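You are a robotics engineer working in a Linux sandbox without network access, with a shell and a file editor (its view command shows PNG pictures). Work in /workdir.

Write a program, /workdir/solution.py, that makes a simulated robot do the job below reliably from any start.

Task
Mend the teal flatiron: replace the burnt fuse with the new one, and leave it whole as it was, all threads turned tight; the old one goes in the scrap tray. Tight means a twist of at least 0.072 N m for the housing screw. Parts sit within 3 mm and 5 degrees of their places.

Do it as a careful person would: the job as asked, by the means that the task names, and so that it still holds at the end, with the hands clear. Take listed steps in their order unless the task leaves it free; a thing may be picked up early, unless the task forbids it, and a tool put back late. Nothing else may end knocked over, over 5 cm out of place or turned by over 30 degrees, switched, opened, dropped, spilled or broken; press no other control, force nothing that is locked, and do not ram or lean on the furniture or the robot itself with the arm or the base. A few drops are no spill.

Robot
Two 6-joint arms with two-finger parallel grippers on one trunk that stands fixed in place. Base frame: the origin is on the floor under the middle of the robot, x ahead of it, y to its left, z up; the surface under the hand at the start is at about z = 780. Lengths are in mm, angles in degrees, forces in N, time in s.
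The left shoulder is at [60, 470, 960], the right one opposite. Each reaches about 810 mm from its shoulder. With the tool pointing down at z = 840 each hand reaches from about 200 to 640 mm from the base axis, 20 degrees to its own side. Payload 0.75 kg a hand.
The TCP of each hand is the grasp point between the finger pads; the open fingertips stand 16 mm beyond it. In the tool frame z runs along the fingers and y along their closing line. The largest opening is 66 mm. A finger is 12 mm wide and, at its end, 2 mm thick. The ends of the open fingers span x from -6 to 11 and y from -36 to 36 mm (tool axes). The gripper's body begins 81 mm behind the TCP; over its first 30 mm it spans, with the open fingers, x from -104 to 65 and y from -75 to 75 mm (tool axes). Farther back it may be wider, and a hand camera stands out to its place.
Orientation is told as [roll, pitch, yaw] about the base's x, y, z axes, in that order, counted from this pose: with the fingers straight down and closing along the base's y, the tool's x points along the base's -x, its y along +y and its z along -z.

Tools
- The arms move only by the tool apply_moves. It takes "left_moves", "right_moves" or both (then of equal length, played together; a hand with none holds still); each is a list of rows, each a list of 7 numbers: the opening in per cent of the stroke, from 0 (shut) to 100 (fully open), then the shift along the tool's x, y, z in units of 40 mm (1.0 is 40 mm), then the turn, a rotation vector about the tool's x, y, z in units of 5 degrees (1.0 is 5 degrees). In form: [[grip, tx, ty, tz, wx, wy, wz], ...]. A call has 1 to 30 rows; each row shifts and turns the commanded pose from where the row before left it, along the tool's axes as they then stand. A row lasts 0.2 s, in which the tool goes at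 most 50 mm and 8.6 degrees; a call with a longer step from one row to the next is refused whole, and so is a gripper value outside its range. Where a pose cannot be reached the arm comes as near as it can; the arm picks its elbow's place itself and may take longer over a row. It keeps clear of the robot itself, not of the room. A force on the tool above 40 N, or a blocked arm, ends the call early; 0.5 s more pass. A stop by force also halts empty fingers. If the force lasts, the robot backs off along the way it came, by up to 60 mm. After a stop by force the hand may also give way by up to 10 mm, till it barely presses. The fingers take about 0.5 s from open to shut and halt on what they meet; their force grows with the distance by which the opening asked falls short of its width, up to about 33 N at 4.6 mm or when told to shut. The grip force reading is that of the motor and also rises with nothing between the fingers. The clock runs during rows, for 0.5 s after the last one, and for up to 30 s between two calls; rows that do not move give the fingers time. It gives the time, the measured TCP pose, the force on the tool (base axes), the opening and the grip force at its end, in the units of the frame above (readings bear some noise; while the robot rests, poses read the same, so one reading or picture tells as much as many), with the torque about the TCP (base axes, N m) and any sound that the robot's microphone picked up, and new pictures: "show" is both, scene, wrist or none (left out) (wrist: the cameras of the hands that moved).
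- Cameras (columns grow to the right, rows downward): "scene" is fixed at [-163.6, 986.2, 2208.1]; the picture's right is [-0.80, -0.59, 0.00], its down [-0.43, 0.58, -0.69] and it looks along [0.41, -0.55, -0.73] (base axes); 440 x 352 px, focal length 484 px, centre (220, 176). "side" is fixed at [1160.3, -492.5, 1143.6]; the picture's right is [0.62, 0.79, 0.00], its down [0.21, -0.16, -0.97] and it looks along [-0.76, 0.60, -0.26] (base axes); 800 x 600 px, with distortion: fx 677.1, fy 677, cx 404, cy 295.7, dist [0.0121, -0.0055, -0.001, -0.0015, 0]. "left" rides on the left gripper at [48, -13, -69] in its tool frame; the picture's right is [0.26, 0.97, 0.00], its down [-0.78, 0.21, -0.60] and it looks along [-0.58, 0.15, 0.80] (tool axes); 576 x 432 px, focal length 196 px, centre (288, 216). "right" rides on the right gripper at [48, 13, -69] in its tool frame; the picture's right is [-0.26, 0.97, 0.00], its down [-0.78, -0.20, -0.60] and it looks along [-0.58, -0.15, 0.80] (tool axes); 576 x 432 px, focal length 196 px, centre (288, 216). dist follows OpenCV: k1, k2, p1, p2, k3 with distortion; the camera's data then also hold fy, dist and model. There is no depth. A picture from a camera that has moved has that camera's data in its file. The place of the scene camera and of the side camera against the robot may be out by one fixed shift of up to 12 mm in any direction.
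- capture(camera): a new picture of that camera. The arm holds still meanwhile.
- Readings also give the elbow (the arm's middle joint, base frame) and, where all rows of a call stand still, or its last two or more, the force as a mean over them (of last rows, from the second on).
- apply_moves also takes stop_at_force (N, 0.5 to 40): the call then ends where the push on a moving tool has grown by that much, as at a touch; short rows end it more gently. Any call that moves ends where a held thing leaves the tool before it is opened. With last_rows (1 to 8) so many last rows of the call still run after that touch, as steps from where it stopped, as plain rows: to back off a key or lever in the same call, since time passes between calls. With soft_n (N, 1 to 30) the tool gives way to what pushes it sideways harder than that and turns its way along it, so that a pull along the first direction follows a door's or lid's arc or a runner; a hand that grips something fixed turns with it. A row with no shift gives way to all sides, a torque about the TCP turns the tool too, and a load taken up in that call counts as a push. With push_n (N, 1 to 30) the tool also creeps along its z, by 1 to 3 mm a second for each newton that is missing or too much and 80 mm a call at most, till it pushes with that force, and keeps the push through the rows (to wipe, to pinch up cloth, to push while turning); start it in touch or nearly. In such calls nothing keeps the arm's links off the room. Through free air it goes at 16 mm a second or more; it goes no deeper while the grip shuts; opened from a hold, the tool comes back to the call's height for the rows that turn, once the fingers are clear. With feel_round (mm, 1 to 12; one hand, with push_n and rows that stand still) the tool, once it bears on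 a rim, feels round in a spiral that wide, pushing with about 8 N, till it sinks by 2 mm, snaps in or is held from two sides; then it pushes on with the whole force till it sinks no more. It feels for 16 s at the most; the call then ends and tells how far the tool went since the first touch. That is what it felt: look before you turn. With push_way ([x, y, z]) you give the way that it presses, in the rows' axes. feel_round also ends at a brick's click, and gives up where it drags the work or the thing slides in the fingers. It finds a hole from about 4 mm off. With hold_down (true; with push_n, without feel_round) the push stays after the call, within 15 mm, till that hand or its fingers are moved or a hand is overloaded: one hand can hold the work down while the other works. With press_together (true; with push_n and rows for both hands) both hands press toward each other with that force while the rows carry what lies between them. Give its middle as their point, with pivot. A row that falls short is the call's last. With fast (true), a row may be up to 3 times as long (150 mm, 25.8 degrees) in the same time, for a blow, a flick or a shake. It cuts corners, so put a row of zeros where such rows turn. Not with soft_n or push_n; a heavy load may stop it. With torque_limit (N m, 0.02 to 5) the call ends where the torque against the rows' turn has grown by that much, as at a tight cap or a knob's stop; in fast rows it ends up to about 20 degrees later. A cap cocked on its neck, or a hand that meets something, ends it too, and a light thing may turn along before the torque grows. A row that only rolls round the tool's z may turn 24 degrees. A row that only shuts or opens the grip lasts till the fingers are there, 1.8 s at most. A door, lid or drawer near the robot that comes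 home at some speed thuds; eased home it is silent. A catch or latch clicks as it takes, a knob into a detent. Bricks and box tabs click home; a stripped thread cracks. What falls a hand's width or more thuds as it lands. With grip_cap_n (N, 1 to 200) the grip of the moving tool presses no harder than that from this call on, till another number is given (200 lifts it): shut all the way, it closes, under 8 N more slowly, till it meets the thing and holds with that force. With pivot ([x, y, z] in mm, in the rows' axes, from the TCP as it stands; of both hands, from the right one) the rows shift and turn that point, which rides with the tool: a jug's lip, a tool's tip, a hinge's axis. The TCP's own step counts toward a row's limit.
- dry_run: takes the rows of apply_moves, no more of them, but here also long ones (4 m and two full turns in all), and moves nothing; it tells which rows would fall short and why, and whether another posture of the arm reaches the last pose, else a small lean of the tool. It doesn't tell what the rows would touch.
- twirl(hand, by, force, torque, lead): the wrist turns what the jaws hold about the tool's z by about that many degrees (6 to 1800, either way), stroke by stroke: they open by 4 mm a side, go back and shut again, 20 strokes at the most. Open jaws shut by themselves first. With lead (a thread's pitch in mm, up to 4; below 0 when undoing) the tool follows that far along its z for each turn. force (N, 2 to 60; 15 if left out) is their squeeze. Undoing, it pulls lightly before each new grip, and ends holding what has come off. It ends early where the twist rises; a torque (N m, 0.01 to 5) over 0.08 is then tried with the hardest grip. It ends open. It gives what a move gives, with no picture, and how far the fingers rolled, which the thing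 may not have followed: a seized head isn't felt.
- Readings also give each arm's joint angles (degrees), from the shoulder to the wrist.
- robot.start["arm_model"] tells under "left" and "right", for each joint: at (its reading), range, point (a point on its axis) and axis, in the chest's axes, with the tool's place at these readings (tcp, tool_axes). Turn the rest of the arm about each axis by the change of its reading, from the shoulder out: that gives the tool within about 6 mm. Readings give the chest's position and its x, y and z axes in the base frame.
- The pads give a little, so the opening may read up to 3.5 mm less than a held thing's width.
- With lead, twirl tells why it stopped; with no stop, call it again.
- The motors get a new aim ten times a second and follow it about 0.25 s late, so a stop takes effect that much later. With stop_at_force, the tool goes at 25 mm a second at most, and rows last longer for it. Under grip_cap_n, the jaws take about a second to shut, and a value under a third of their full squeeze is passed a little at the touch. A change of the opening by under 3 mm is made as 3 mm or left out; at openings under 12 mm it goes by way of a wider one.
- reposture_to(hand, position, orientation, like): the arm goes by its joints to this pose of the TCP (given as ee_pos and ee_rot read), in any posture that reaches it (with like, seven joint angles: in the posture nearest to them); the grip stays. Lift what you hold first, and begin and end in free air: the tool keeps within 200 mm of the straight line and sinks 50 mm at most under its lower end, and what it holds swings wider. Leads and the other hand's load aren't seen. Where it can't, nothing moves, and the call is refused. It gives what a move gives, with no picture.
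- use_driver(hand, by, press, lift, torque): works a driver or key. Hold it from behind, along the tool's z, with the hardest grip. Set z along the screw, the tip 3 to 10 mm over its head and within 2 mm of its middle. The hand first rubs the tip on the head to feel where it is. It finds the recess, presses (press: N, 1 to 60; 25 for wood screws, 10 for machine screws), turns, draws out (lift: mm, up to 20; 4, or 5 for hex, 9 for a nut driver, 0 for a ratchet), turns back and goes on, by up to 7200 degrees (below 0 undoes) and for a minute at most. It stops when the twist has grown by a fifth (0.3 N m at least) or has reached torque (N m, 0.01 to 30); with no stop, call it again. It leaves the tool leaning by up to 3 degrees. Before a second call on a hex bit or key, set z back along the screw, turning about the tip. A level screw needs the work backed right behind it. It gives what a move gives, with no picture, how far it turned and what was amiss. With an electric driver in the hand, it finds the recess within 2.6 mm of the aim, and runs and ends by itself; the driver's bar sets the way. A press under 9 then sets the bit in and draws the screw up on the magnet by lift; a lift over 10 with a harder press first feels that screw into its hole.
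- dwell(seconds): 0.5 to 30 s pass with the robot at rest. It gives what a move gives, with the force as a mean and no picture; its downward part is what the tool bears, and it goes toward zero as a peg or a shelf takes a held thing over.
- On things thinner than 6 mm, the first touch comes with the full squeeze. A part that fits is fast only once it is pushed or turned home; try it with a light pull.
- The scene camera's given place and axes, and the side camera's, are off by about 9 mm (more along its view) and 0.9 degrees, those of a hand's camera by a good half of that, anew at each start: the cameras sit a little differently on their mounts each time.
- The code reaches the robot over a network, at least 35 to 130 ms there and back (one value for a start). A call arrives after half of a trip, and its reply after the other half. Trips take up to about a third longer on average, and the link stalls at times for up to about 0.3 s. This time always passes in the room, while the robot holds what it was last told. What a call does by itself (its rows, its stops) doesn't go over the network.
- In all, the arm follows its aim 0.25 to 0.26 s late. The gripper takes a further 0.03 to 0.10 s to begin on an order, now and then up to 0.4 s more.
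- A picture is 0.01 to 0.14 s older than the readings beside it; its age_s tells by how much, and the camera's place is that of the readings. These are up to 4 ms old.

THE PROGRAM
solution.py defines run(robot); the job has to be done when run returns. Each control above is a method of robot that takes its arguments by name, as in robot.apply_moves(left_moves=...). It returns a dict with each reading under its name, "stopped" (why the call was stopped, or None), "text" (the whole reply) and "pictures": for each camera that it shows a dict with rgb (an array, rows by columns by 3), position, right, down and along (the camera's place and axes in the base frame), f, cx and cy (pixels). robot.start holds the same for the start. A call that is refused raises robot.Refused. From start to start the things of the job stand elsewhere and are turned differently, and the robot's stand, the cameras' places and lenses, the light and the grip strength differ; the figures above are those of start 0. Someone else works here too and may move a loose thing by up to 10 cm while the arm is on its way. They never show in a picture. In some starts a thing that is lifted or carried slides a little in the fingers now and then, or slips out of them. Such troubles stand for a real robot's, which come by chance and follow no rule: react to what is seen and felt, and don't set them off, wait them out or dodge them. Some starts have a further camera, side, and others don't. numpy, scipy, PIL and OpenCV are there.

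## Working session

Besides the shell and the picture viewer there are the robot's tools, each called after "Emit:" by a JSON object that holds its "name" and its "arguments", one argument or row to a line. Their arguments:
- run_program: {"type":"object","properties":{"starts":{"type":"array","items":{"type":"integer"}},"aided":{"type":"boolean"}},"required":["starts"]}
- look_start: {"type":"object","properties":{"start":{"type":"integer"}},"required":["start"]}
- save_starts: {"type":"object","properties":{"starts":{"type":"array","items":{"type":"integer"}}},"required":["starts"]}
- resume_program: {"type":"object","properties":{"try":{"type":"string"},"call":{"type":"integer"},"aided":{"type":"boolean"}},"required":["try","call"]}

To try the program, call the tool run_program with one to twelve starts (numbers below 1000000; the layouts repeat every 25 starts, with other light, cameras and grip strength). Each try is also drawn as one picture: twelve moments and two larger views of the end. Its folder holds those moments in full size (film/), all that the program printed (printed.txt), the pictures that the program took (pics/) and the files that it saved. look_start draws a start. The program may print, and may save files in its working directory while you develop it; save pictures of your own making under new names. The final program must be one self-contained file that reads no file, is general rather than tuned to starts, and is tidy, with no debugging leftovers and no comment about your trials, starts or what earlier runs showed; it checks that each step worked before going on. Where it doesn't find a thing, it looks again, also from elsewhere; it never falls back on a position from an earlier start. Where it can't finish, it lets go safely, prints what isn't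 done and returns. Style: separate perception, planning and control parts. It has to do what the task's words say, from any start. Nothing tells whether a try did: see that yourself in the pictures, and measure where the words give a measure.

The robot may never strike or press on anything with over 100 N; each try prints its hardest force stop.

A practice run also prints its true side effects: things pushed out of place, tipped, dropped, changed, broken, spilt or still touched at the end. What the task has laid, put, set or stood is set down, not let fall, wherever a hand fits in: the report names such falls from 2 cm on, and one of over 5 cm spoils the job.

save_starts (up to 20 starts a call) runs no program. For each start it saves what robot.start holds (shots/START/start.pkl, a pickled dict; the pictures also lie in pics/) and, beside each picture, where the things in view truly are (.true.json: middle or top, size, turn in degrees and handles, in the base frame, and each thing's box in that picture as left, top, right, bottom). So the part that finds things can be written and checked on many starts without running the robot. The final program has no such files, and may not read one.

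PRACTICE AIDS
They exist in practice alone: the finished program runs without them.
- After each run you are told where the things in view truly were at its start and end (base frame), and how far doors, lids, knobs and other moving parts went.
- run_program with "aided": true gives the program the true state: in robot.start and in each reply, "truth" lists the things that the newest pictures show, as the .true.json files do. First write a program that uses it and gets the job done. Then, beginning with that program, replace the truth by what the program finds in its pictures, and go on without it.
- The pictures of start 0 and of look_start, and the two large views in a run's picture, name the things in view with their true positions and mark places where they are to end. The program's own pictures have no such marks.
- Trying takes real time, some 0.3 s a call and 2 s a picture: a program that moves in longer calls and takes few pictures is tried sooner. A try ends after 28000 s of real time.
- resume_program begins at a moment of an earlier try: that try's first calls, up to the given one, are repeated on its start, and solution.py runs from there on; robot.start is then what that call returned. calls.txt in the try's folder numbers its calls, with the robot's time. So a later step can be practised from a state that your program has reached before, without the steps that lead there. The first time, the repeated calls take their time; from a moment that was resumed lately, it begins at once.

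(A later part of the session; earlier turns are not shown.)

View /workdir/v/a.png

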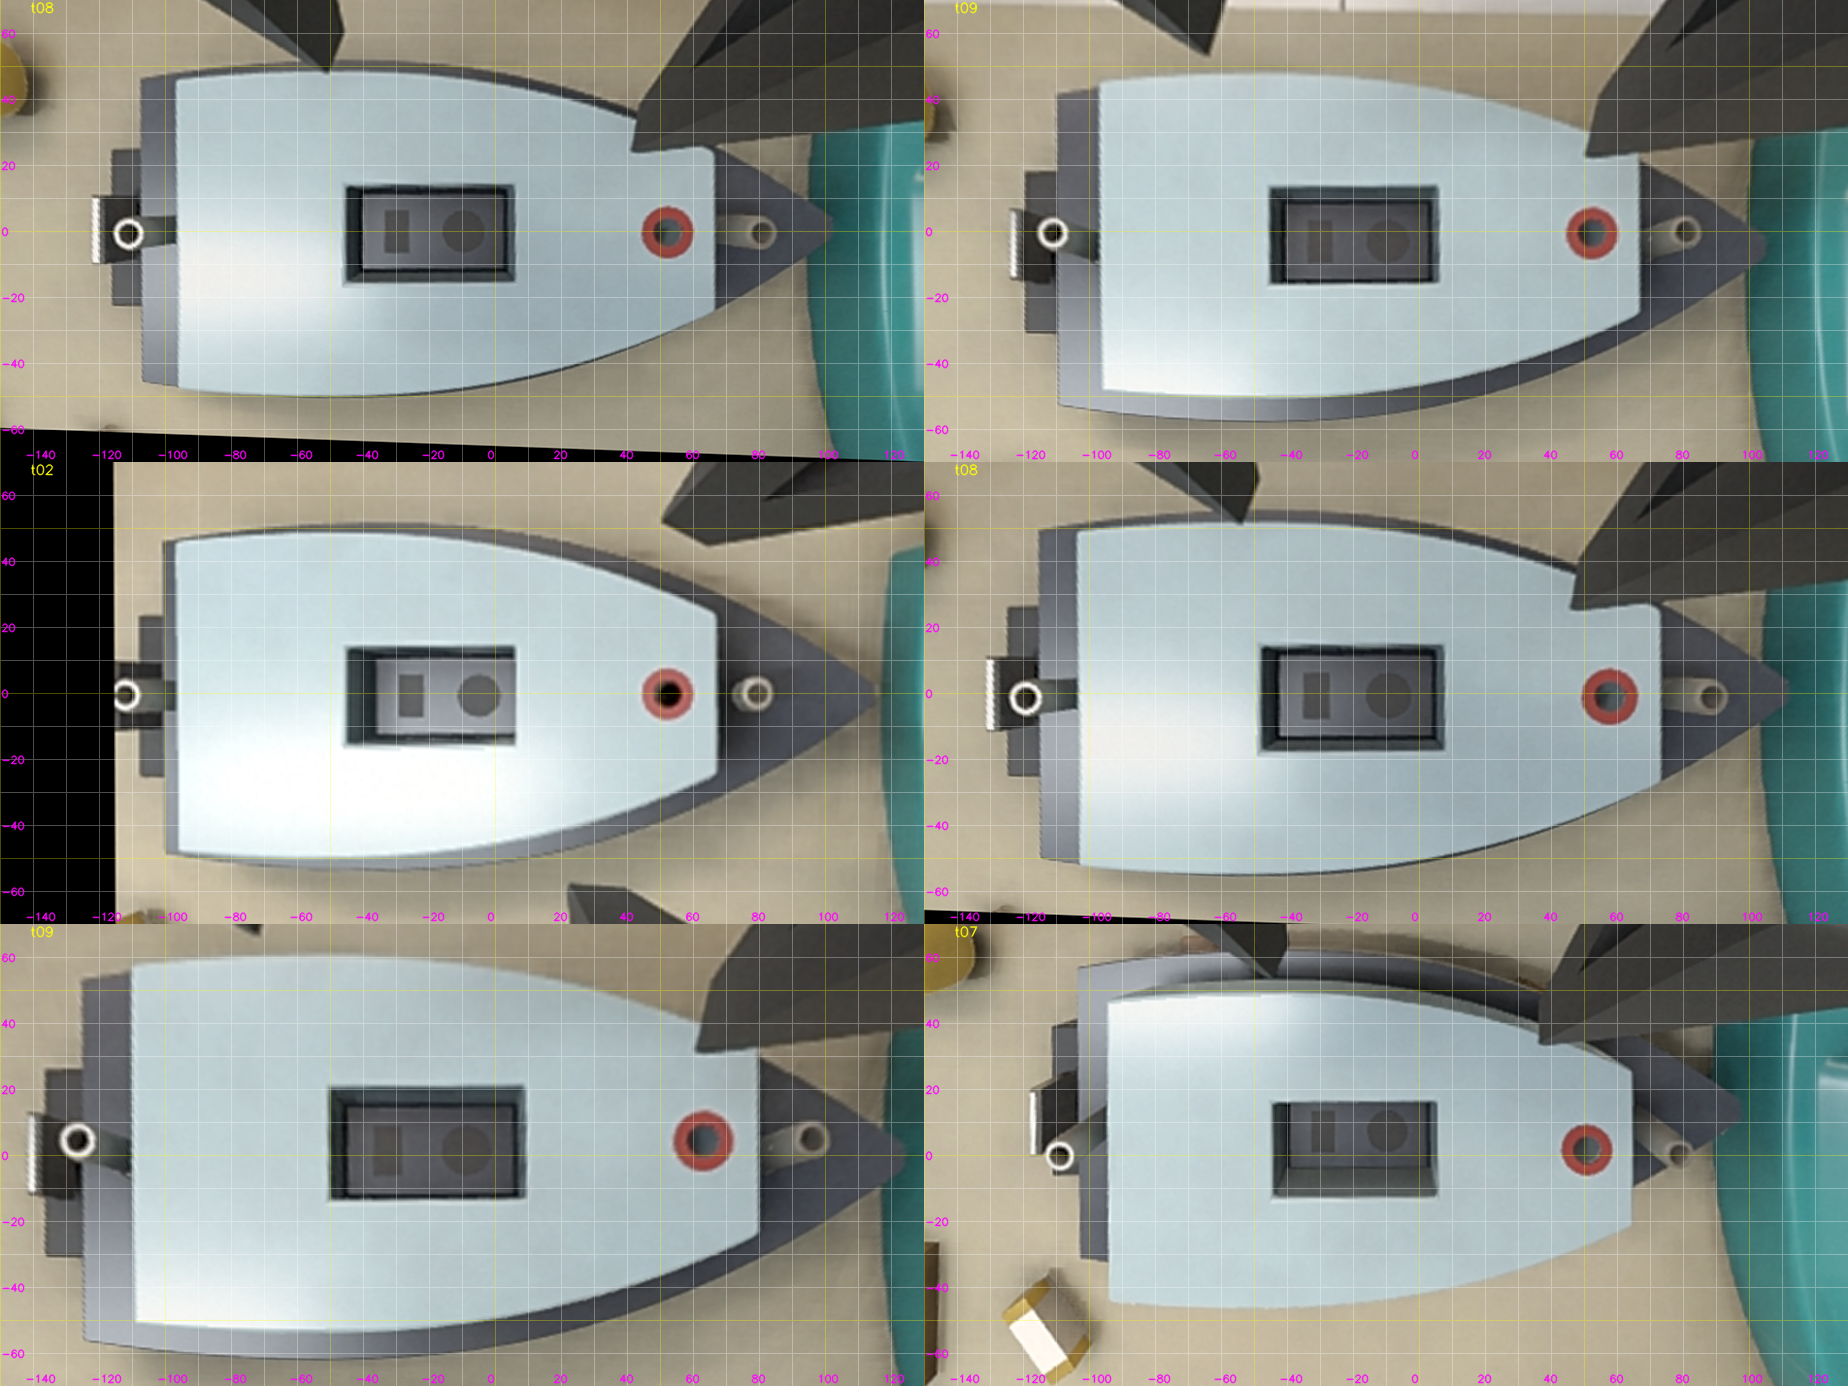

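```bash
cd /workdir && ls . src dev data runs | head -150
```

```text
.:
__pycache__
data
dev
pics
runs
shots
solution.py
src
start0
v

data:
s5_whole.pkl

dev:
an2.py
an3.py
an4.py
an5.py
an6.py
an7.py
cal5.py
e1.py
e10.py
e11.py
e12.py
e13.py
e14.py
e15.py
e2.py
e3.py
e4.py
e5.py
e6.py
e7.py
e8.py
e9.py
fitcal.py
kin.py
last.sh
mk.sh
mont.py
rect.py
sfm.py
vt.py
x2.py
xlib.py

runs:
003_start2
004_start17
004_start22
005_start5
006_start5
007_start19
007_start22
007_start5
007_start8
008_start5
009_start5
010_start5
011_start5
012_start5
013_start5
014_start5
015_start5
016_start5
017_start5
018_start5
019_start5
020_start5
021_start5
022_start5
023_start5
024_start5

src:
a_geometry.py
b_calib.py
d_control.py
```

```bash
cd /workdir && cat src/a_geometry.py src/b_calib.py src/d_control.py
```

```text
import itertools

import numpy as np
import cv2
from scipy.spatial.transform import Rotation

UP = np.array([0.0, 0.0, 1.0])
TOOL_DOWN = np.diag([-1.0, 1.0, -1.0])


def unit(v):
    return v / (np.linalg.norm(v, axis=-1, keepdims=True) + 1e-12)


def turn(vector):
    """Rotation matrix of a rotation vector given in degrees."""
    return cv2.Rodrigues(np.radians(np.asarray(vector, float)))[0]


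def turn_of(matrix):
    """Rotation vector, in degrees, of a rotation matrix."""
    return Rotation.from_matrix(matrix[:3, :3]).as_rotvec(degrees=True)


def frame(position=(0, 0, 0), rotation=None):
    pose = np.eye(4)
    pose[:3, 3] = position
    if rotation is not None:
        pose[:3, :3] = rotation
    return pose


def inverse(pose):
    return frame(-pose[:3, :3].T @ pose[:3, 3], pose[:3, :3].T)


def apply(pose, points):
    return np.asarray(points, float) @ pose[:3, :3].T + pose[:3, 3]


def shifted(pose, shift):
    return frame(shift) @ pose


def raised(pose, height):
    return shifted(pose, (0, 0, height))


def blend(a, b, share):
    """The pose that lies the given share of the way from a to b."""
    return frame(a[:3, 3] + share * (b[:3, 3] - a[:3, 3]),
                 a[:3, :3] @ turn(share * turn_of(a[:3, :3].T @ b[:3, :3])))


def offset(a, b):
    """Shift (mm) and turn (degrees) that lead from pose a to pose b, in base axes."""
    return np.r_[b[:3, 3] - a[:3, 3], turn_of(b[:3, :3] @ a[:3, :3].T)]


def heading(pose):
    return float(np.degrees(np.arctan2(pose[1, 0], pose[0, 0])))


def wrap(angle, period=360.0):
    return (angle + period / 2) % period - period / 2


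def pose_of_reading(position, roll_pitch_yaw):
    return frame(position, Rotation.from_euler("xyz", roll_pitch_yaw, degrees=True).as_matrix() @ TOOL_DOWN)


class Chain:
    """Kinematics of one arm. Joints in degrees: swing, shoulder, elbow, twist, wrist, roll."""

    USED = [0, 1, 3, 4, 5, 6]
    FLANGE = np.array([[0.0, 0.0, 1.0], [0.0, 1.0, 0.0], [-1.0, 0.0, 0.0]])

    def __init__(self, model, chest):
        points = np.array(model["point"]) + chest
        mirror = np.sign(model["axis"][0][2])
        self.signs = np.array([mirror, 1, 1, mirror, 1, mirror])
        self.shoulder = points[1]
        self.upper = np.linalg.norm(points[3] - points[1])
        self.fore = np.linalg.norm(points[5] - points[3])
        self.hand = np.linalg.norm(np.array(model["tcp"]) + chest - points[5])
        self.crank = 90 - model["at"][1] - np.degrees(np.arcsin((points[3] - points[1])[2] / self.upper))
        limits = np.sort(np.array(model["range"])[self.USED] * self.signs[:, None], axis=1)
        self.low, self.high = limits[:, 0], limits[:, 1]

    def joints_of(self, angles):
        return np.array(angles)[self.USED] * self.signs

    def forward(self, q, jacobian=False):
        """Tool pose, and if wanted its motion (mm, degrees) for one degree of each joint."""
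        swing = turn([0, 0, q[0]])
        elbow = self.shoulder + swing @ turn([0, q[1] + self.crank, 0])[:, 2] * self.upper
        fore = swing @ turn([0, q[1] + q[2] - 90, 0])
        wrist = elbow + fore[:, 0] * self.fore
        hand = fore @ turn([q[3], 0, 0]) @ turn([0, q[4], 0])
        pose = frame(wrist + hand[:, 0] * self.hand, hand @ turn([q[5], 0, 0]) @ self.FLANGE)
        if not jacobian:
            return pose
        axes = np.array([UP, swing[:, 1], swing[:, 1], fore[:, 0], hand[:, 1], hand[:, 0]])
        arms = pose[:3, 3] - np.array([self.shoulder, self.shoulder, elbow, wrist, wrist, wrist])
        return pose, np.vstack([np.radians(np.cross(axes, arms)).T, axes.T])

    def stretch(self, pose):
        """Distance of the wrist from the shoulder when the tool has this pose."""
        return np.linalg.norm(pose[:3, 3] - pose[:3, 2] * self.hand - self.shoulder)

    def solve(self, pose):
        """Elbow-up joints for a pose; the arm is fully stretched if the pose is too far."""
        wrist = pose[:3, 3] - pose[:3, 2] * self.hand - self.shoulder
        span = np.linalg.norm(wrist)
        bend = np.arccos(np.clip((span ** 2 - self.upper ** 2 - self.fore ** 2) / (2 * self.upper * self.fore), -1, 1))
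        rise = np.arcsin(wrist[2] / span) + np.arctan2(self.fore * np.sin(bend), self.upper + self.fore * np.cos(bend))
        q = np.array([np.degrees(np.arctan2(wrist[1], wrist[0])), 90 - np.degrees(rise) - self.crank,
                      np.degrees(bend) + self.crank, 0, 0, 0])
        rest = (turn([0, 0, q[0]]) @ turn([0, q[1] + q[2] - 90, 0])).T @ pose[:3, :3] @ self.FLANGE.T
        q[3:] = np.degrees([np.arctan2(rest[1, 0], -rest[2, 0]), np.arccos(np.clip(rest[0, 0], -1, 1)),
                            np.arctan2(rest[0, 1], rest[0, 2])])
        return q


class Calibration:
    """Maps an arm's joint readings to the true poses of its tool and camera.

    Values: joint offsets (6), sag of four joints under gravity (4), shift (3) and tilt (2) of the
    arm's foot, shift (3) and turn (3) of the camera on its mount.
    """

    SPREAD = np.array([2.0] * 3 + [2.5] * 3 + [0.4] * 4 + [6.0] * 3 + [0.7] * 2 + [3.0] * 3 + [0.4] * 3)

    def __init__(self, chain, mount):
        self.chain = chain
        self.mount = mount
        self.values = np.zeros(len(self.SPREAD))

    def _errors(self, q, values):
        errors = values[:6].copy()
        errors[1:5] += values[6:10] * self.chain.forward(q, True)[1][2, 1:5] / np.radians(500.0)
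        return errors

    def _foot(self, values):
        pivot = self.chain.shoulder
        return frame(pivot + values[10:13], turn([values[13], values[14], 0])) @ frame(-pivot)

    def camera_in_tool(self, values=None):
        values = self.values if values is None else values
        return frame(values[15:18], turn(values[18:21])) @ self.mount

    def tool(self, q, values=None):
        values = self.values if values is None else values
        return self._foot(values) @ self.chain.forward(q + self._errors(q, values))

    def camera(self, q, values=None):
        return self.tool(q, values) @ self.camera_in_tool(values)

    def stretch(self, pose):
        return self.chain.stretch(inverse(self._foot(self.values)) @ pose)

    def joints(self, pose):
        """The joint readings at which the tool truly has this pose."""
        true = self.chain.solve(inverse(self._foot(self.values)) @ pose)
        return true - self._errors(true - self.values[:6], self.values)


class Arm:
    """One arm, moved in true poses, with the joints' friction made up for."""

    LEAD_FORWARD = np.array([0.15, 0.1, 0.3, 0.1, 0.1, 0.2])
    LEAD_BACK = np.array([-0.15, -0.3, -0.5, -0.15, -0.3, -0.2])
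    SHOULDER_LOAD = -1.9
    STRAIGHTEST = 4.0

    def __init__(self, robot, side):
        self.robot, self.side = robot, side
        start = robot.start
        self.chain = Chain(start["arm_model"][side], np.array(start["chest position"]).round())
        self.take(start)
        picture = start["pictures"][side]
        axes = np.array([picture["right"], picture["down"], picture["along"]]).T
        camera = frame(picture["position"], Rotation.from_matrix(axes).as_matrix())
        self.calibration = Calibration(self.chain, inverse(self.read_pose) @ camera)
        self.command = self.q.copy()
        self.leads = np.array([self.LEAD_FORWARD, self.LEAD_BACK])
        self.opening = min(self.gap, 66.0)

    def take(self, reply):
        """Keeps the readings of a reply."""
        self.reply = reply
        self.read_pose = pose_of_reading(reply[self.side + "_ee_pos"], reply[self.side + "_ee_rot"])
        q = self.chain.joints_of(reply[self.side + "_joint angles"])
        pose, jacobian = self.chain.forward(q, True)
        weights = np.array([0.4, 0.4, 0.4, 1, 1, 1])
        system = np.vstack([jacobian * weights[:, None], np.eye(6)])
        self.q = q + np.linalg.lstsq(system, np.r_[offset(pose, self.read_pose) * weights, np.zeros(6)], rcond=None)[0]
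        self.force = np.array(reply.get(self.side + "_mean force", reply[self.side + "_force"]))
        self.gap = reply[self.side + "_finger_gap"]

    @property
    def pose(self):
        return self.calibration.tool(self.q)

    def lead(self, q, direction):
        """How far each command has to run ahead of its joint to move it in the given direction."""
        lead = np.where(direction > 0, self.leads[0], self.leads[1])
        if direction[1] < 0:
            lead[1] += self.SHOULDER_LOAD * np.hypot(*(self.chain.forward(q)[:2, 3] - self.chain.shoulder[:2])) / 500
        return lead

    def resync(self):
        """Makes the robot's commanded pose the one kept here."""
        self.command = self.q + np.clip(self.command - self.q, self.lead(self.q, -np.ones(6)), self.leads[0])
        pose = self.chain.forward(self.command)
        angles = Rotation.from_matrix(pose[:3, :3] @ TOOL_DOWN).as_euler("xyz", degrees=True)
        self.take(self.robot.reposture_to(hand=self.side, position=pose[:3, 3].tolist(), orientation=angles.tolist(),
                                          like=self.reply[self.side + "_joint angles"]))

    def play(self, commands, rest=1, **options):
        """Sends joint commands, one a row. Returns why the robot stopped early, or None."""
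        rows, poses = [], []
        last = self.chain.forward(self.command)
        for command in commands:
            command = command.copy()
            command[2] = max(command[2], self.chain.crank + self.STRAIGHTEST)
            pose = self.chain.forward(command)
            gap = offset(last, pose)
            pieces = int(max(np.linalg.norm(gap[:3]) / 48, np.linalg.norm(gap[3:]) / 8.4)) + 1
            poses += [blend(last, pose, (i + 1) / pieces) for i in range(pieces)]
            last = pose
        last = self.chain.forward(self.command)
        for pose in poses + [poses[-1] if poses else last] * rest:
            step = inverse(last) @ pose
            rows.append([self.opening / 0.66] + np.r_[step[:3, 3] / 40, turn_of(step) / 5].round(7).tolist())
            last = pose
        if poses:
            self.command = command
        for first in range(0, len(rows), 30):
            self.take(self.robot.apply_moves(**{self.side + "_moves": rows[first:first + 30]}, **options))
            if self.reply["stopped"]:
                self.command = self.q.copy()
                return self.reply["stopped"]
        return None

    def follow(self, poses, rest=1, **options):
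        """Moves through true poses, one a row."""
        commands, lead, turned_at = [], self.command - self.q, self.q.copy()
        for pose in poses:
            q = self.calibration.joints(pose)
            moving = np.abs(q - turned_at) > 0.06
            lead = np.where(moving, self.lead(q, q - turned_at), lead)
            turned_at = np.where(moving, q, turned_at)
            commands.append(q + lead)
        return self.play(commands, rest, **options)

    def line(self, target, step=25.0, rest=1, **options):
        """Moves straight to a true pose, by so many mm a row."""
        start = self.pose
        gap = offset(start, target)
        count = int(max(np.linalg.norm(gap[:3]) / step, np.linalg.norm(gap[3:]) / 7.0)) + 1
        return self.follow([blend(start, target, (i + 1) / count) for i in range(count)], rest, **options)

    def settle(self, target, tolerance=(0.6, 0.6, 1.5), tries=6):
        """Corrects the pose until the readings show it within the tolerance (mm along x, y, z)."""
        scale = 1 / np.r_[tolerance, 0.9, 0.9, 0.6]
        for _ in range(tries):
            error = offset(self.pose, target)
            if np.abs(error * scale).max() < 1:
                return True
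            jacobian = self.chain.forward(self.q, True)[1] * scale[:, None]
            best = None
            for used in itertools.product((False, True), repeat=6):
                used = np.array(used)
                change = np.zeros(6)
                change[used] = np.linalg.lstsq(jacobian[:, used], error * scale, rcond=None)[0]
                cost = (np.sum((jacobian @ change - error * scale) ** 2)
                        + np.sum((jacobian[:, used] * self.JUMP[used]) ** 2) * 0.5)
                if used.any() and (best is None or cost < best[0]):
                    best = cost, change, used
            _, change, used = best
            wanted = self.q + change + self.lead(self.q, change)
            further = self.command + change * 0.7
            command = np.where(change > 0, np.maximum(wanted, further), np.minimum(wanted, further))
            self.play([np.where(used, command, self.command)])
        return np.abs(offset(self.pose, target) * scale).max() < 1

    JUMP = np.array([0.04, 0.1, 0.15, 0.12, 0.12, 0.15])

    def grip(self, opening, rest=2, **options):
        self.opening = opening
        return self.play([], rest, **options)
```

```bash
cd /workdir && cat dev/x2.py dev/cal5.py dev/mk.sh dev/e15.py dev/rect.py dev/mont.py
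```

```text
import pickle, builtins
np.set_printoptions(precision=1,suppress=True,linewidth=200)
_logf=open('log.txt','w')
def log(*a): builtins.print(*a,file=_logf,flush=True)
MOVES=[]
_play=Arm.play
def _logged(self,commands,rest=1,**o):
    q0,c0=self.q.copy(),self.command.copy(); r=_play(self,commands,rest,**o)
    MOVES.append((self.side,q0,c0,[c.copy() for c in commands],self.q.copy(),self.command.copy(),self.force.copy(),r)); pickle.dump(MOVES,open('moves.pkl','wb'))
    return r
Arm.play=_logged
def P(p,rpy=(0,0,0)): return pose_of_reading(p,rpy)
def rep(A,tag,T=None):
    o=A.reply
    log(tag,'t',o['time_s'],A.pose[:3,3],'' if T is None else offset(T,A.pose),'F',A.force,'T',o[A.side+'_ft_torque'],'gap',A.gap,o[A.side+'_finger_force'],(o['stopped'] or '')[:70],[l for l in o['text'].split('\n') if not l.startswith(('left','right','chest','time_s','stopped'))] or '')
def go(A,T,tag='go',settle=False,**k):
    assert A.calibration.stretch(T)<604.5,(tag,A.calibration.stretch(T))
    A.line(T,**k); rep(A,tag,T)
    if settle: n=len(MOVES); A.settle(T); rep(A,tag+' settled %d'%(len(MOVES)-n),T)
def shot(A,name,cam=None):
    cam=cam or A.side
    o=A.robot.capture(camera=cam)
    d={'pic':o['pictures'][cam],'truth':o.get('truth'),'reading':{k:v for k,v in A.reply.items() if k!='pictures'},'q':A.q.copy(),'side':cam,'cam':A.calibration.camera(A.q),'tool':A.pose,'gap':A.gap}
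    pickle.dump(d,open(name+'.pkl','wb')); cv2.imwrite(name+'.png',d['pic']['rgb'][...,::-1])
    return o.get('truth')
def tr(truth,*names):
    for t in truth or []:
        if any(n in t['name'] for n in names): log('   truth',t['name'],t.get('centre'),t['size'],t['yaw'],t.get('tilt'),t.get('foot_top_z'))
def arms(robot):
    if 'arm_model' not in robot.start: robot.start['arm_model']=MODEL
    st=robot.start; out=[]
    for s in('left','right'):
        if s not in st.get('pictures',{}): st.setdefault('pictures',{})[s]=robot.capture(camera=s)['pictures'][s]
        A=Arm(robot,s); A.calibration.mount=np.array(CAL[s][0]); A.calibration.values=np.array(CAL[s][1]); out.append(A)
    return out
def down(A,T,tag='down',f=7,step=3):
    r=A.line(T,step=step,stop_at_force=f); rep(A,tag,T)
def TP(tip,yaw=0,tilt=0,toward=0,reach=16):
    """tool pose with the fingertip at tip, top leaning toward azimuth"""
    a=np.radians(toward); Rm=turn(np.array([-np.sin(a),np.cos(a),0])*tilt)@turn([0,0,yaw])@TOOL_DOWN
    return frame(np.array(tip,float)-Rm[:,2]*reach,Rm)
def roll(T,a): return T@frame((0,0,0),turn([0,0,a]))
def tw(A,**k):
    o=A.robot.twirl(hand=A.side,**k); A.take(o); rep(A,'twirl %s'%k)
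def rows(A,r,**k):
    A.take(A.robot.apply_moves(**{A.side+'_moves':r},**k)); return A.reply
def scr(A,y):
    t=A.robot.capture(camera=A.side).get('truth') or []
    return [(x['centre'],x['yaw'],x['tilt'],x['foot_top_z']) for x in t if x['name']=='housing screw' and abs(x['centre'][1]-y)<30]
def look_pose(A,target,az,el,dist,spin=0,above=22):
    """tool pose whose camera sees target `above` degrees over the picture's middle, from azimuth/elevation"""
    a,e=np.radians([az,el]); d=np.array([np.cos(a)*np.cos(e),np.sin(a)*np.cos(e),np.sin(e)])
    z=-d; x=unit(np.cross(z,UP)) if el<89.9 else np.array([-np.sin(a),np.cos(a),0]); y=np.cross(z,x)
    C=frame(np.array(target)+d*dist,np.c_[x,y,z]@turn([0,0,spin])@turn([-above,0,0]))
    return C@inverse(A.calibration.camera_in_tool())
def views(A,target,name,specs,floor=880):
    n=0
    for sp in specs:
        T=look_pose(A,target,*sp); q=A.calibration.joints(T)
        low=min(apply(T,[[0,-36,16],[0,36,16],[-104,-30,-60],[-104,30,-60],[20,75,-58],[20,-75,-58],[55,0,-60]])[:,2])
        if A.calibration.stretch(T)>595 or low<floor or abs(q[3])>100 or abs(q[5])>170 or q[4]>120 or q[4]<12: log('skip',sp); continue
        pose=A.chain.forward(q); ang=Rotation.from_matrix(pose[:3,:3]@TOOL_DOWN).as_euler('xyz',degrees=True)
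        N=int(np.abs(q-A.command).max()/7)+2; c0=A.command.copy(); path=[]
        for i in range(N):
            s=(i+1)/N; path.append(A.chain.solve(raised(A.chain.forward(c0+(q-c0)*s),0*np.sin(np.pi*s))))
        A.play(path); shot(A,'%s%02d'%(name,n)); n+=1

CAL={'left': ([[0.25526019748959305, -0.7750667311076416, -0.5780257727019523, 48.2889196206348], [0.9668723486859092, 0.20443384074252877, 0.1528550493305736, -12.511940345443776], [-0.00030483465631685175, -0.5978949465327279, 0.8015744132558492, -69.95363886649466], [0.0, 0.0, 0.0, 1.0]], [0.01089772875297561, 0.257905168253001, 0.31672968259134016, -0.019152211820771585, 0.23450552839669767, -0.3764857455475817, 0.08485863943880201, -0.08635192602168974, -0.17045622540805, -0.0341971955313538, 4.764680536724378, -0.5132611740571528, 4.071327738813361, 0.029920983885837873, 0.36123647961265803, 1.1434077037745574, 3.2807760839903097, 4.172311718488005, -0.4406610107529225, -0.002122858899972706, -0.009619619853044001]), 'right': ([[-0.2563815408486183, -0.7748398829191966, -0.5778335931302837, 47.7780970274103], [0.9665748227753507, -0.20631057042901432, -0.15221386436870493, 12.5623695211968], [-0.0012718053656299731, -0.597544227958919, 0.8018349444518439, -68.8210020012225], [0.0, 0.0, 0.0, 1.0]], [1.1608616257577267, -0.03816403621789059, -0.4346742328153397, -3.3130178319875783, -2.1445971606738348, -2.083712949193652, 0.10618022531197324, -0.12555824513596314, -0.05972897700376397, 0.004420229352611372, -5.988726818075465, 0.11246793900385828, 0.9211809084999604, 0.10310564536841374, 0.9522921946763169, 2.4639418423795685, 1.212985941188922, -1.714679567703269, 0.5813891160819524, 0.3704354311366252, -0.053343074277291784])}
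MODEL={'left': {'at': [49.41, 1.4, 0.0, 82.69, 0.04, 96.49, 49.34], 'range': [[-175.0, 175.0], [-104.0, 70.0], [0.0, 0.0], [2.0, 178.0], [-175.0, 175.0], [-105.0, 126.0], [-175.0, 175.0]], 'point': [[60.0, 470.0, -48.1], [60.0, 470.0, 0.0], [60.0, 470.0, 0.0], [103.5, 419.2, 298.5], [232.9, 268.1, 319.0], [297.7, 192.6, 329.3], [296.9, 193.4, 224.6]], 'axis': [[0.0, 0.0, -1.0], [0.7594, 0.6506, 0.0], [0.0, 0.0, 0.0], [0.7594, 0.6506, 0.0], [-0.6472, 0.7554, -0.1029], [0.7595, 0.6506, -0.0007], [0.0071, -0.0073, 0.9999]], 'slides': [False, False, False, False, False, False, False], 'tcp': [296.3, 194.1, 129.6], 'tool_axes': [[-1.0, 0.0005, 0.0064], [0.0005, 1.0, 0.0073], [-0.0064, 0.0073, -1.0]]}, 'right': {'at': [52.42, 19.53, 0.0, 65.57, 0.05, 95.65, 52.27], 'range': [[-175.0, 175.0], [-104.0, 70.0], [0.0, 0.0], [2.0, 178.0], [-175.0, 175.0], [-105.0, 126.0], [-175.0, 175.0]], 'point': [[60.0, -470.0, -48.1], [60.0, -470.0, 0.0], [60.0, -470.0, 0.0], [155.4, -346.0, 262.8], [276.9, -188.1, 279.9], [337.7, -109.2, 288.5], [336.8, -110.2, 183.7]], 'axis': [[0.0, 0.0, 1.0], [-0.7925, 0.6099, 0.0], [0.0, 0.0, 0.0], [-0.7925, 0.6099, 0.0], [0.6077, 0.7896, 0.0854], [-0.7925, 0.6099, 0.0008], [-0.0086, -0.0099, -0.9999]], 'slides': [False, False, False, False, False, False, False], 'tcp': [336.1, -111.2, 88.7], 'tool_axes': [[-1.0, -0.0018, 0.0079], [-0.0018, 1.0, -0.0099], [-0.0078, -0.0099, -0.9999]]}}
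#!/bin/bash
cd /workdir; cat src/a_geometry.py src/b_calib.py src/d_control.py dev/x2.py dev/cal5.py $1 > solution.py; python3 -m py_compile solution.py
def run(robot):
    L,R=arms(robot); L.opening=0; L.resync(); R.resync(); R.grip(66)
    Y=[0,0,-90]
    go(L,P([355,140,1010],Y)); go(L,P([420,330,1010],[0,0,-135])); go(L,P([400,335,930],[0,0,-178]));  go(L,P([400,335,905],[0,0,-178]),step=5)
    tr(shot(L,'p0'),'housing','needle')
    for z in (898,893,888,883):
        go(L,P([400,335,z],[0,0,-178]),step=2.5); tr(shot(L,'p1'),'teal','needle')
    L.grip(60); go(L,P([400,335,980],[0,0,-178]),step=15); tr(shot(L,'p2'),'housing','needle'); shot(L,'p2s','side')
    go(L,P([380,200,1000],Y))
    C=[354,125,835]
    views(L,C,"t",[(90,88,200,0),(50,65,220,0),(90,70,210,0),(120,62,200,0),(180,55,190,0),(215,58,190,0),(250,70,180,0),(180,65,170,0),(180,88,170,0),(0,80,190,180),(30,62,200,180)],floor=855)
    shot(L,'ts','side')
"""rectify solved views onto a plane, with a grid"""
import sys; sys.path.insert(0,'/workdir/dev')
from vt import *
def rect(d,origin,a,b,ra,rb,s=4,grid=10,gam=.8,f=196.,c0=(288,216)):
    A,B=np.meshgrid(np.arange(ra[0],ra[1],1/s)+.5/s,np.arange(rb[1],rb[0],-1/s)-.5/s)
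    X=np.array(origin)+A[...,None]*np.array(a)+B[...,None]*np.array(b)
    Y=(X-d['c'])@d['R']; u=Y[...,:2]/np.maximum(Y[...,2:],1e-3)*f+c0
    im=cv2.remap(d['rgb'],(u[...,0]-.5).astype(np.float32),(u[...,1]-.5).astype(np.float32),cv2.INTER_CUBIC)
    im=(255*(im/255.)**gam).astype(np.uint8); ov=im.copy()
    if grid:
        for x in np.arange(np.ceil(ra[0]/grid)*grid,ra[1],grid):
            p=int((x-ra[0])*s); cv2.line(ov,(p,0),(p,im.shape[0]),(255,255,0) if x%(5*grid)==0 else (255,255,255),1)
        for y in np.arange(np.ceil(rb[0]/grid)*grid,rb[1],grid):
            p=int((rb[1]-y)*s); cv2.line(ov,(0,p),(im.shape[1],p),(255,255,0) if y%(5*grid)==0 else (255,255,255),1)
        im=cv2.addWeighted(im,.7,ov,.3,0)
        st=grid if grid*s>=36 else 2*grid
        for x in np.arange(np.ceil(ra[0]/st)*st,ra[1],st): cv2.putText(im,'%d'%x,(int((x-ra[0])*s)-8,im.shape[0]-4),0,.35,(255,0,255),1,cv2.LINE_AA)
        for y in np.arange(np.ceil(rb[0]/st)*st,rb[1],st): cv2.putText(im,'%d'%y,(1,int((rb[1]-y)*s)+4),0,.35,(255,0,255),1,cv2.LINE_AA)
    cv2.putText(im,d['name'],(30,12),0,.45,(255,255,0),1,cv2.LINE_AA)
    return im
def loadc(f):
    d=load(f); d['R']=d['cam'][:3,:3]; d['c']=d['cam'][:3,3]; return d
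#!/usr/bin/env python3
"""mont.py out scale cols [rot] [crop=l,t,r,b] files..."""
import sys
from PIL import Image, ImageDraw
out,scale,cols=sys.argv[1],float(sys.argv[2]),int(sys.argv[3]); a=sys.argv[4:]
rot=False;crop=None;gam=1
while a[0]=='rot' or a[0].startswith('crop=') or a[0].startswith('gam='):
    if a[0]=='rot': rot=True
    elif a[0].startswith('gam='): gam=float(a[0][4:])
    else: crop=tuple(map(int,a[0][5:].split(',')))
    a=a[1:]
ims=[]
for f in a:
    im=Image.open(f).convert('RGB')
    if crop: im=im.crop(crop)
    if rot: im=im.rotate(180)
    if gam!=1: im=im.point(lambda v:255*(v/255)**gam)
    im=im.resize((int(im.width*scale),int(im.height*scale)),Image.LANCZOS)
    ImageDraw.Draw(im).text((3,3),'/'.join(f.split('/')[-2:])[:-4],fill=(255,255,0))
    ims.append(im)
w=max(i.width for i in ims);h=max(i.height for i in ims)
M=Image.new('RGB',(w*cols,h*((len(ims)+cols-1)//cols)))
for k,i in enumerate(ims): M.paste(i,(w*(k%cols),h*(k//cols)))
M.save(out)
```

```bash
cd /workdir && cat dev/e14.py dev/fitcal.py dev/vt.py; ls runs/024_start5 shots/5 shots/5/pics; tail -5 runs/024_start5/calls.txt
```

```text
def run(robot):
    L,R=arms(robot); L.opening=14; R.opening=14; L.resync()
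    rows(R,[[21,0,0,-.02,0,0,-3]]+[[21,0,0,0,0,0,0]]); rep(R,'mid')
    Z=[0,0,0,0,0]
    for k in range(4):
        st=[[0,0]+Z]+[[0]+Z+[-4]]*2+[[0,0]+Z]+[[21,0]+Z]+[[21]+Z+[4]]*2+[[21,0]+Z]
        rows(R,st*3); o=R.reply; s=scr(R,32)
        log(k,o['time_s'],R.pose[:3,3],R.force,R.gap,s,apply(inverse(R.pose),np.array(s[0][0])+[0,0,5]) if s else '',[l for l in o['text'].split('\n') if 'heard' in l or 'stopped' in l])
        if o['stopped']: break
    rows(R,[[21,0,0,-.25,0,0,-1]]*3); R.resync()
    go(R,TP([355,-60,950],90,18,-90)); go(R,TP([300,-120,950],60,25,-120))
    Y=[0,0,-90]
    L.grip(60); c=[355,120]
    go(L,P(c+[980],Y)); go(L,P(c+[945],Y)); go(L,P(c+[915],Y),step=5,settle=True)
    L.grip(0,grip_cap_n=200); rep(L,'grip'); tr(shot(L,'g2'),'housing','needle')
    for k in range(1,4):
        go(L,P(c+[915+k*5],Y),'up',step=2)
    tr(shot(L,'g3'),'housing','needle','skirt','sole','tank'); shot(L,'g3s','side')
    if L.force[2]>-8:
        go(L,P(c+[990],Y),'up',step=5); tr(shot(L,'g4'),'housing','needle','skirt','sole','tank'); shot(L,'g4s','side')
import sys,pickle,types; sys.path.insert(0,'dev')
for f in('a_geometry','b_calib','d_control'): exec(open(f'/workdir/src/{f}.py').read())
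from scipy.optimize import least_squares
np.set_printoptions(precision=2,suppress=True,linewidth=200)
D,X=pickle.load(open(sys.argv[1],'rb')); S=pickle.load(open(sys.argv[2],'rb')); CAL={}
for side in('left','right'):
    A=Arm(types.SimpleNamespace(start=S),side); data=[]
    for d in D:
        if np.linalg.norm(np.array(d['reading'][side+'_ee_pos'])-d['c0'])>100 or d['name']=='v44': continue
        A.take(d['reading']); data.append((A.q,frame(d['c'],d['R'])))
    C=A.calibration
    f=lambda x:np.array([offset(C.camera(q,x),T) for q,T in data])
    r=least_squares(lambda x:np.r_[(f(x)/([.3]*3+[.05]*3)).ravel(),x/C.SPREAD],C.values); print(side,f(r.x).std(0),r.x)
    CAL[side]=(C.mount.tolist(),r.x.tolist())
open(sys.argv[3],'w').write('\nCAL=%r\nMODEL=%r\n'%(CAL,S['arm_model']))
import numpy as np, pickle, cv2, glob, sys
sys.path.insert(0,'/workdir/dev')
from xlib import R_rpy, rpy_R
from scipy.spatial.transform import Rotation as Rot
def load(f):
    d=pickle.load(open(f,'rb')); p=d['pic']
    R=np.array([p['right'],p['down'],p['along']]).T; u,_,v=np.linalg.svd(R)
    d['R']=u@v; d['c']=np.array(p['position'],float); d['rgb']=p['rgb']; d['name']=f.split('/')[-1][:-4]
    return d
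def proj(X,R,c,f=196.):
    Y=(np.asarray(X,float)-c)@R
    return Y[...,:2]/Y[...,2:]*f+[288,216],Y[...,2]
def draw(im,X,R,c,col=(255,0,255),s=1,r=1):
    u,z=proj(X,R,c)
    for a,b in zip(u,z):
        if b>5 and abs(a).max()<5000: cv2.circle(im,(int(round(a[0]*s*8)),int(round(a[1]*s*8))),int(r*8),col,-1,cv2.LINE_AA,3)
def seg(a,b,n=60): return np.linspace(a,b,n)
def circ(c,r,n=24):
    t=np.linspace(0,2*np.pi,n,endpoint=False); return np.array(c)+r*np.c_[np.cos(t),np.sin(t),0*t]
def mont(ims,cols,out):
    h=max(i.shape[0] for i in ims);w=max(i.shape[1] for i in ims)
    M=np.zeros((h*((len(ims)+cols-1)//cols),w*cols,3),np.uint8)
    for k,i in enumerate(ims): M[h*(k//cols):h*(k//cols)+i.shape[0],w*(k%cols):w*(k%cols)+i.shape[1]]=i
    cv2.imwrite(out,M[...,::-1])
runs/024_start5:
calls.txt
film
film.png
log.txt
moves.pkl
p0.pkl
p0.png
p1.pkl
p1.png
p2.pkl
p2.png
p2s.pkl
p2s.png
pics
printed.txt
solution.py
t00.pkl
t00.png
t01.pkl
t01.png
t02.pkl
t02.png
t03.pkl
t03.png
t04.pkl
t04.png
t05.pkl
t05.png
t06.pkl
t06.png
t07.pkl
t07.png
t08.pkl
t08.png
t09.pkl
t09.png
t10.pkl
t10.png
ts.pkl
ts.png

shots/5:
pics
start.pkl

shots/5/pics:
000_left.json
000_left.png
000_left.true.json
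000_right.json
000_right.png
000_right.true.json
000_scene.json
000_scene.png
000_scene.true.json
000_side.json
000_side.png
000_side.true.json
450 690.7 s apply_moves
451 690.8 s capture
452 693.0 s apply_moves
453 693.1 s capture
454 693.2 s capture
```

View /workdir/runs/024_start5/ts.png

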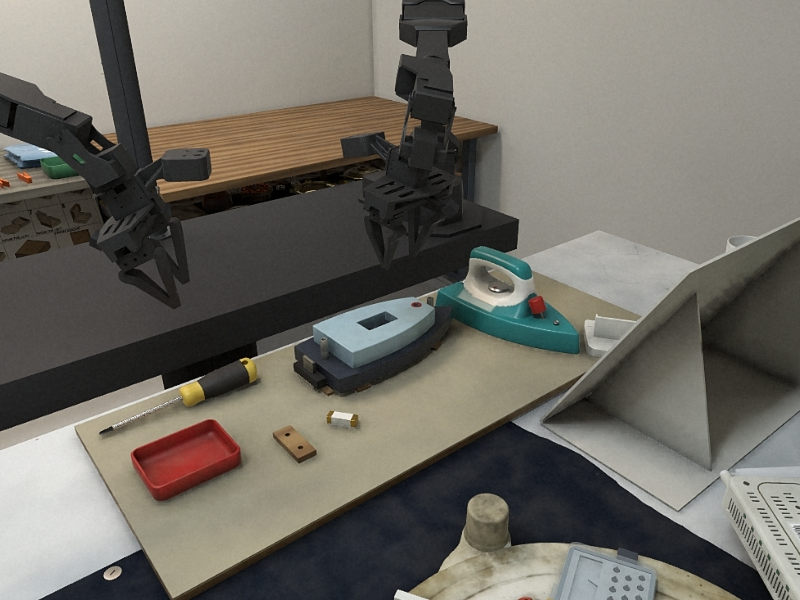

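```bash
cd /workdir && python3 dev/mont.py v/m.png 0.8 3 runs/024_start5/t0[0-8].png
```

```text
(no output)
```

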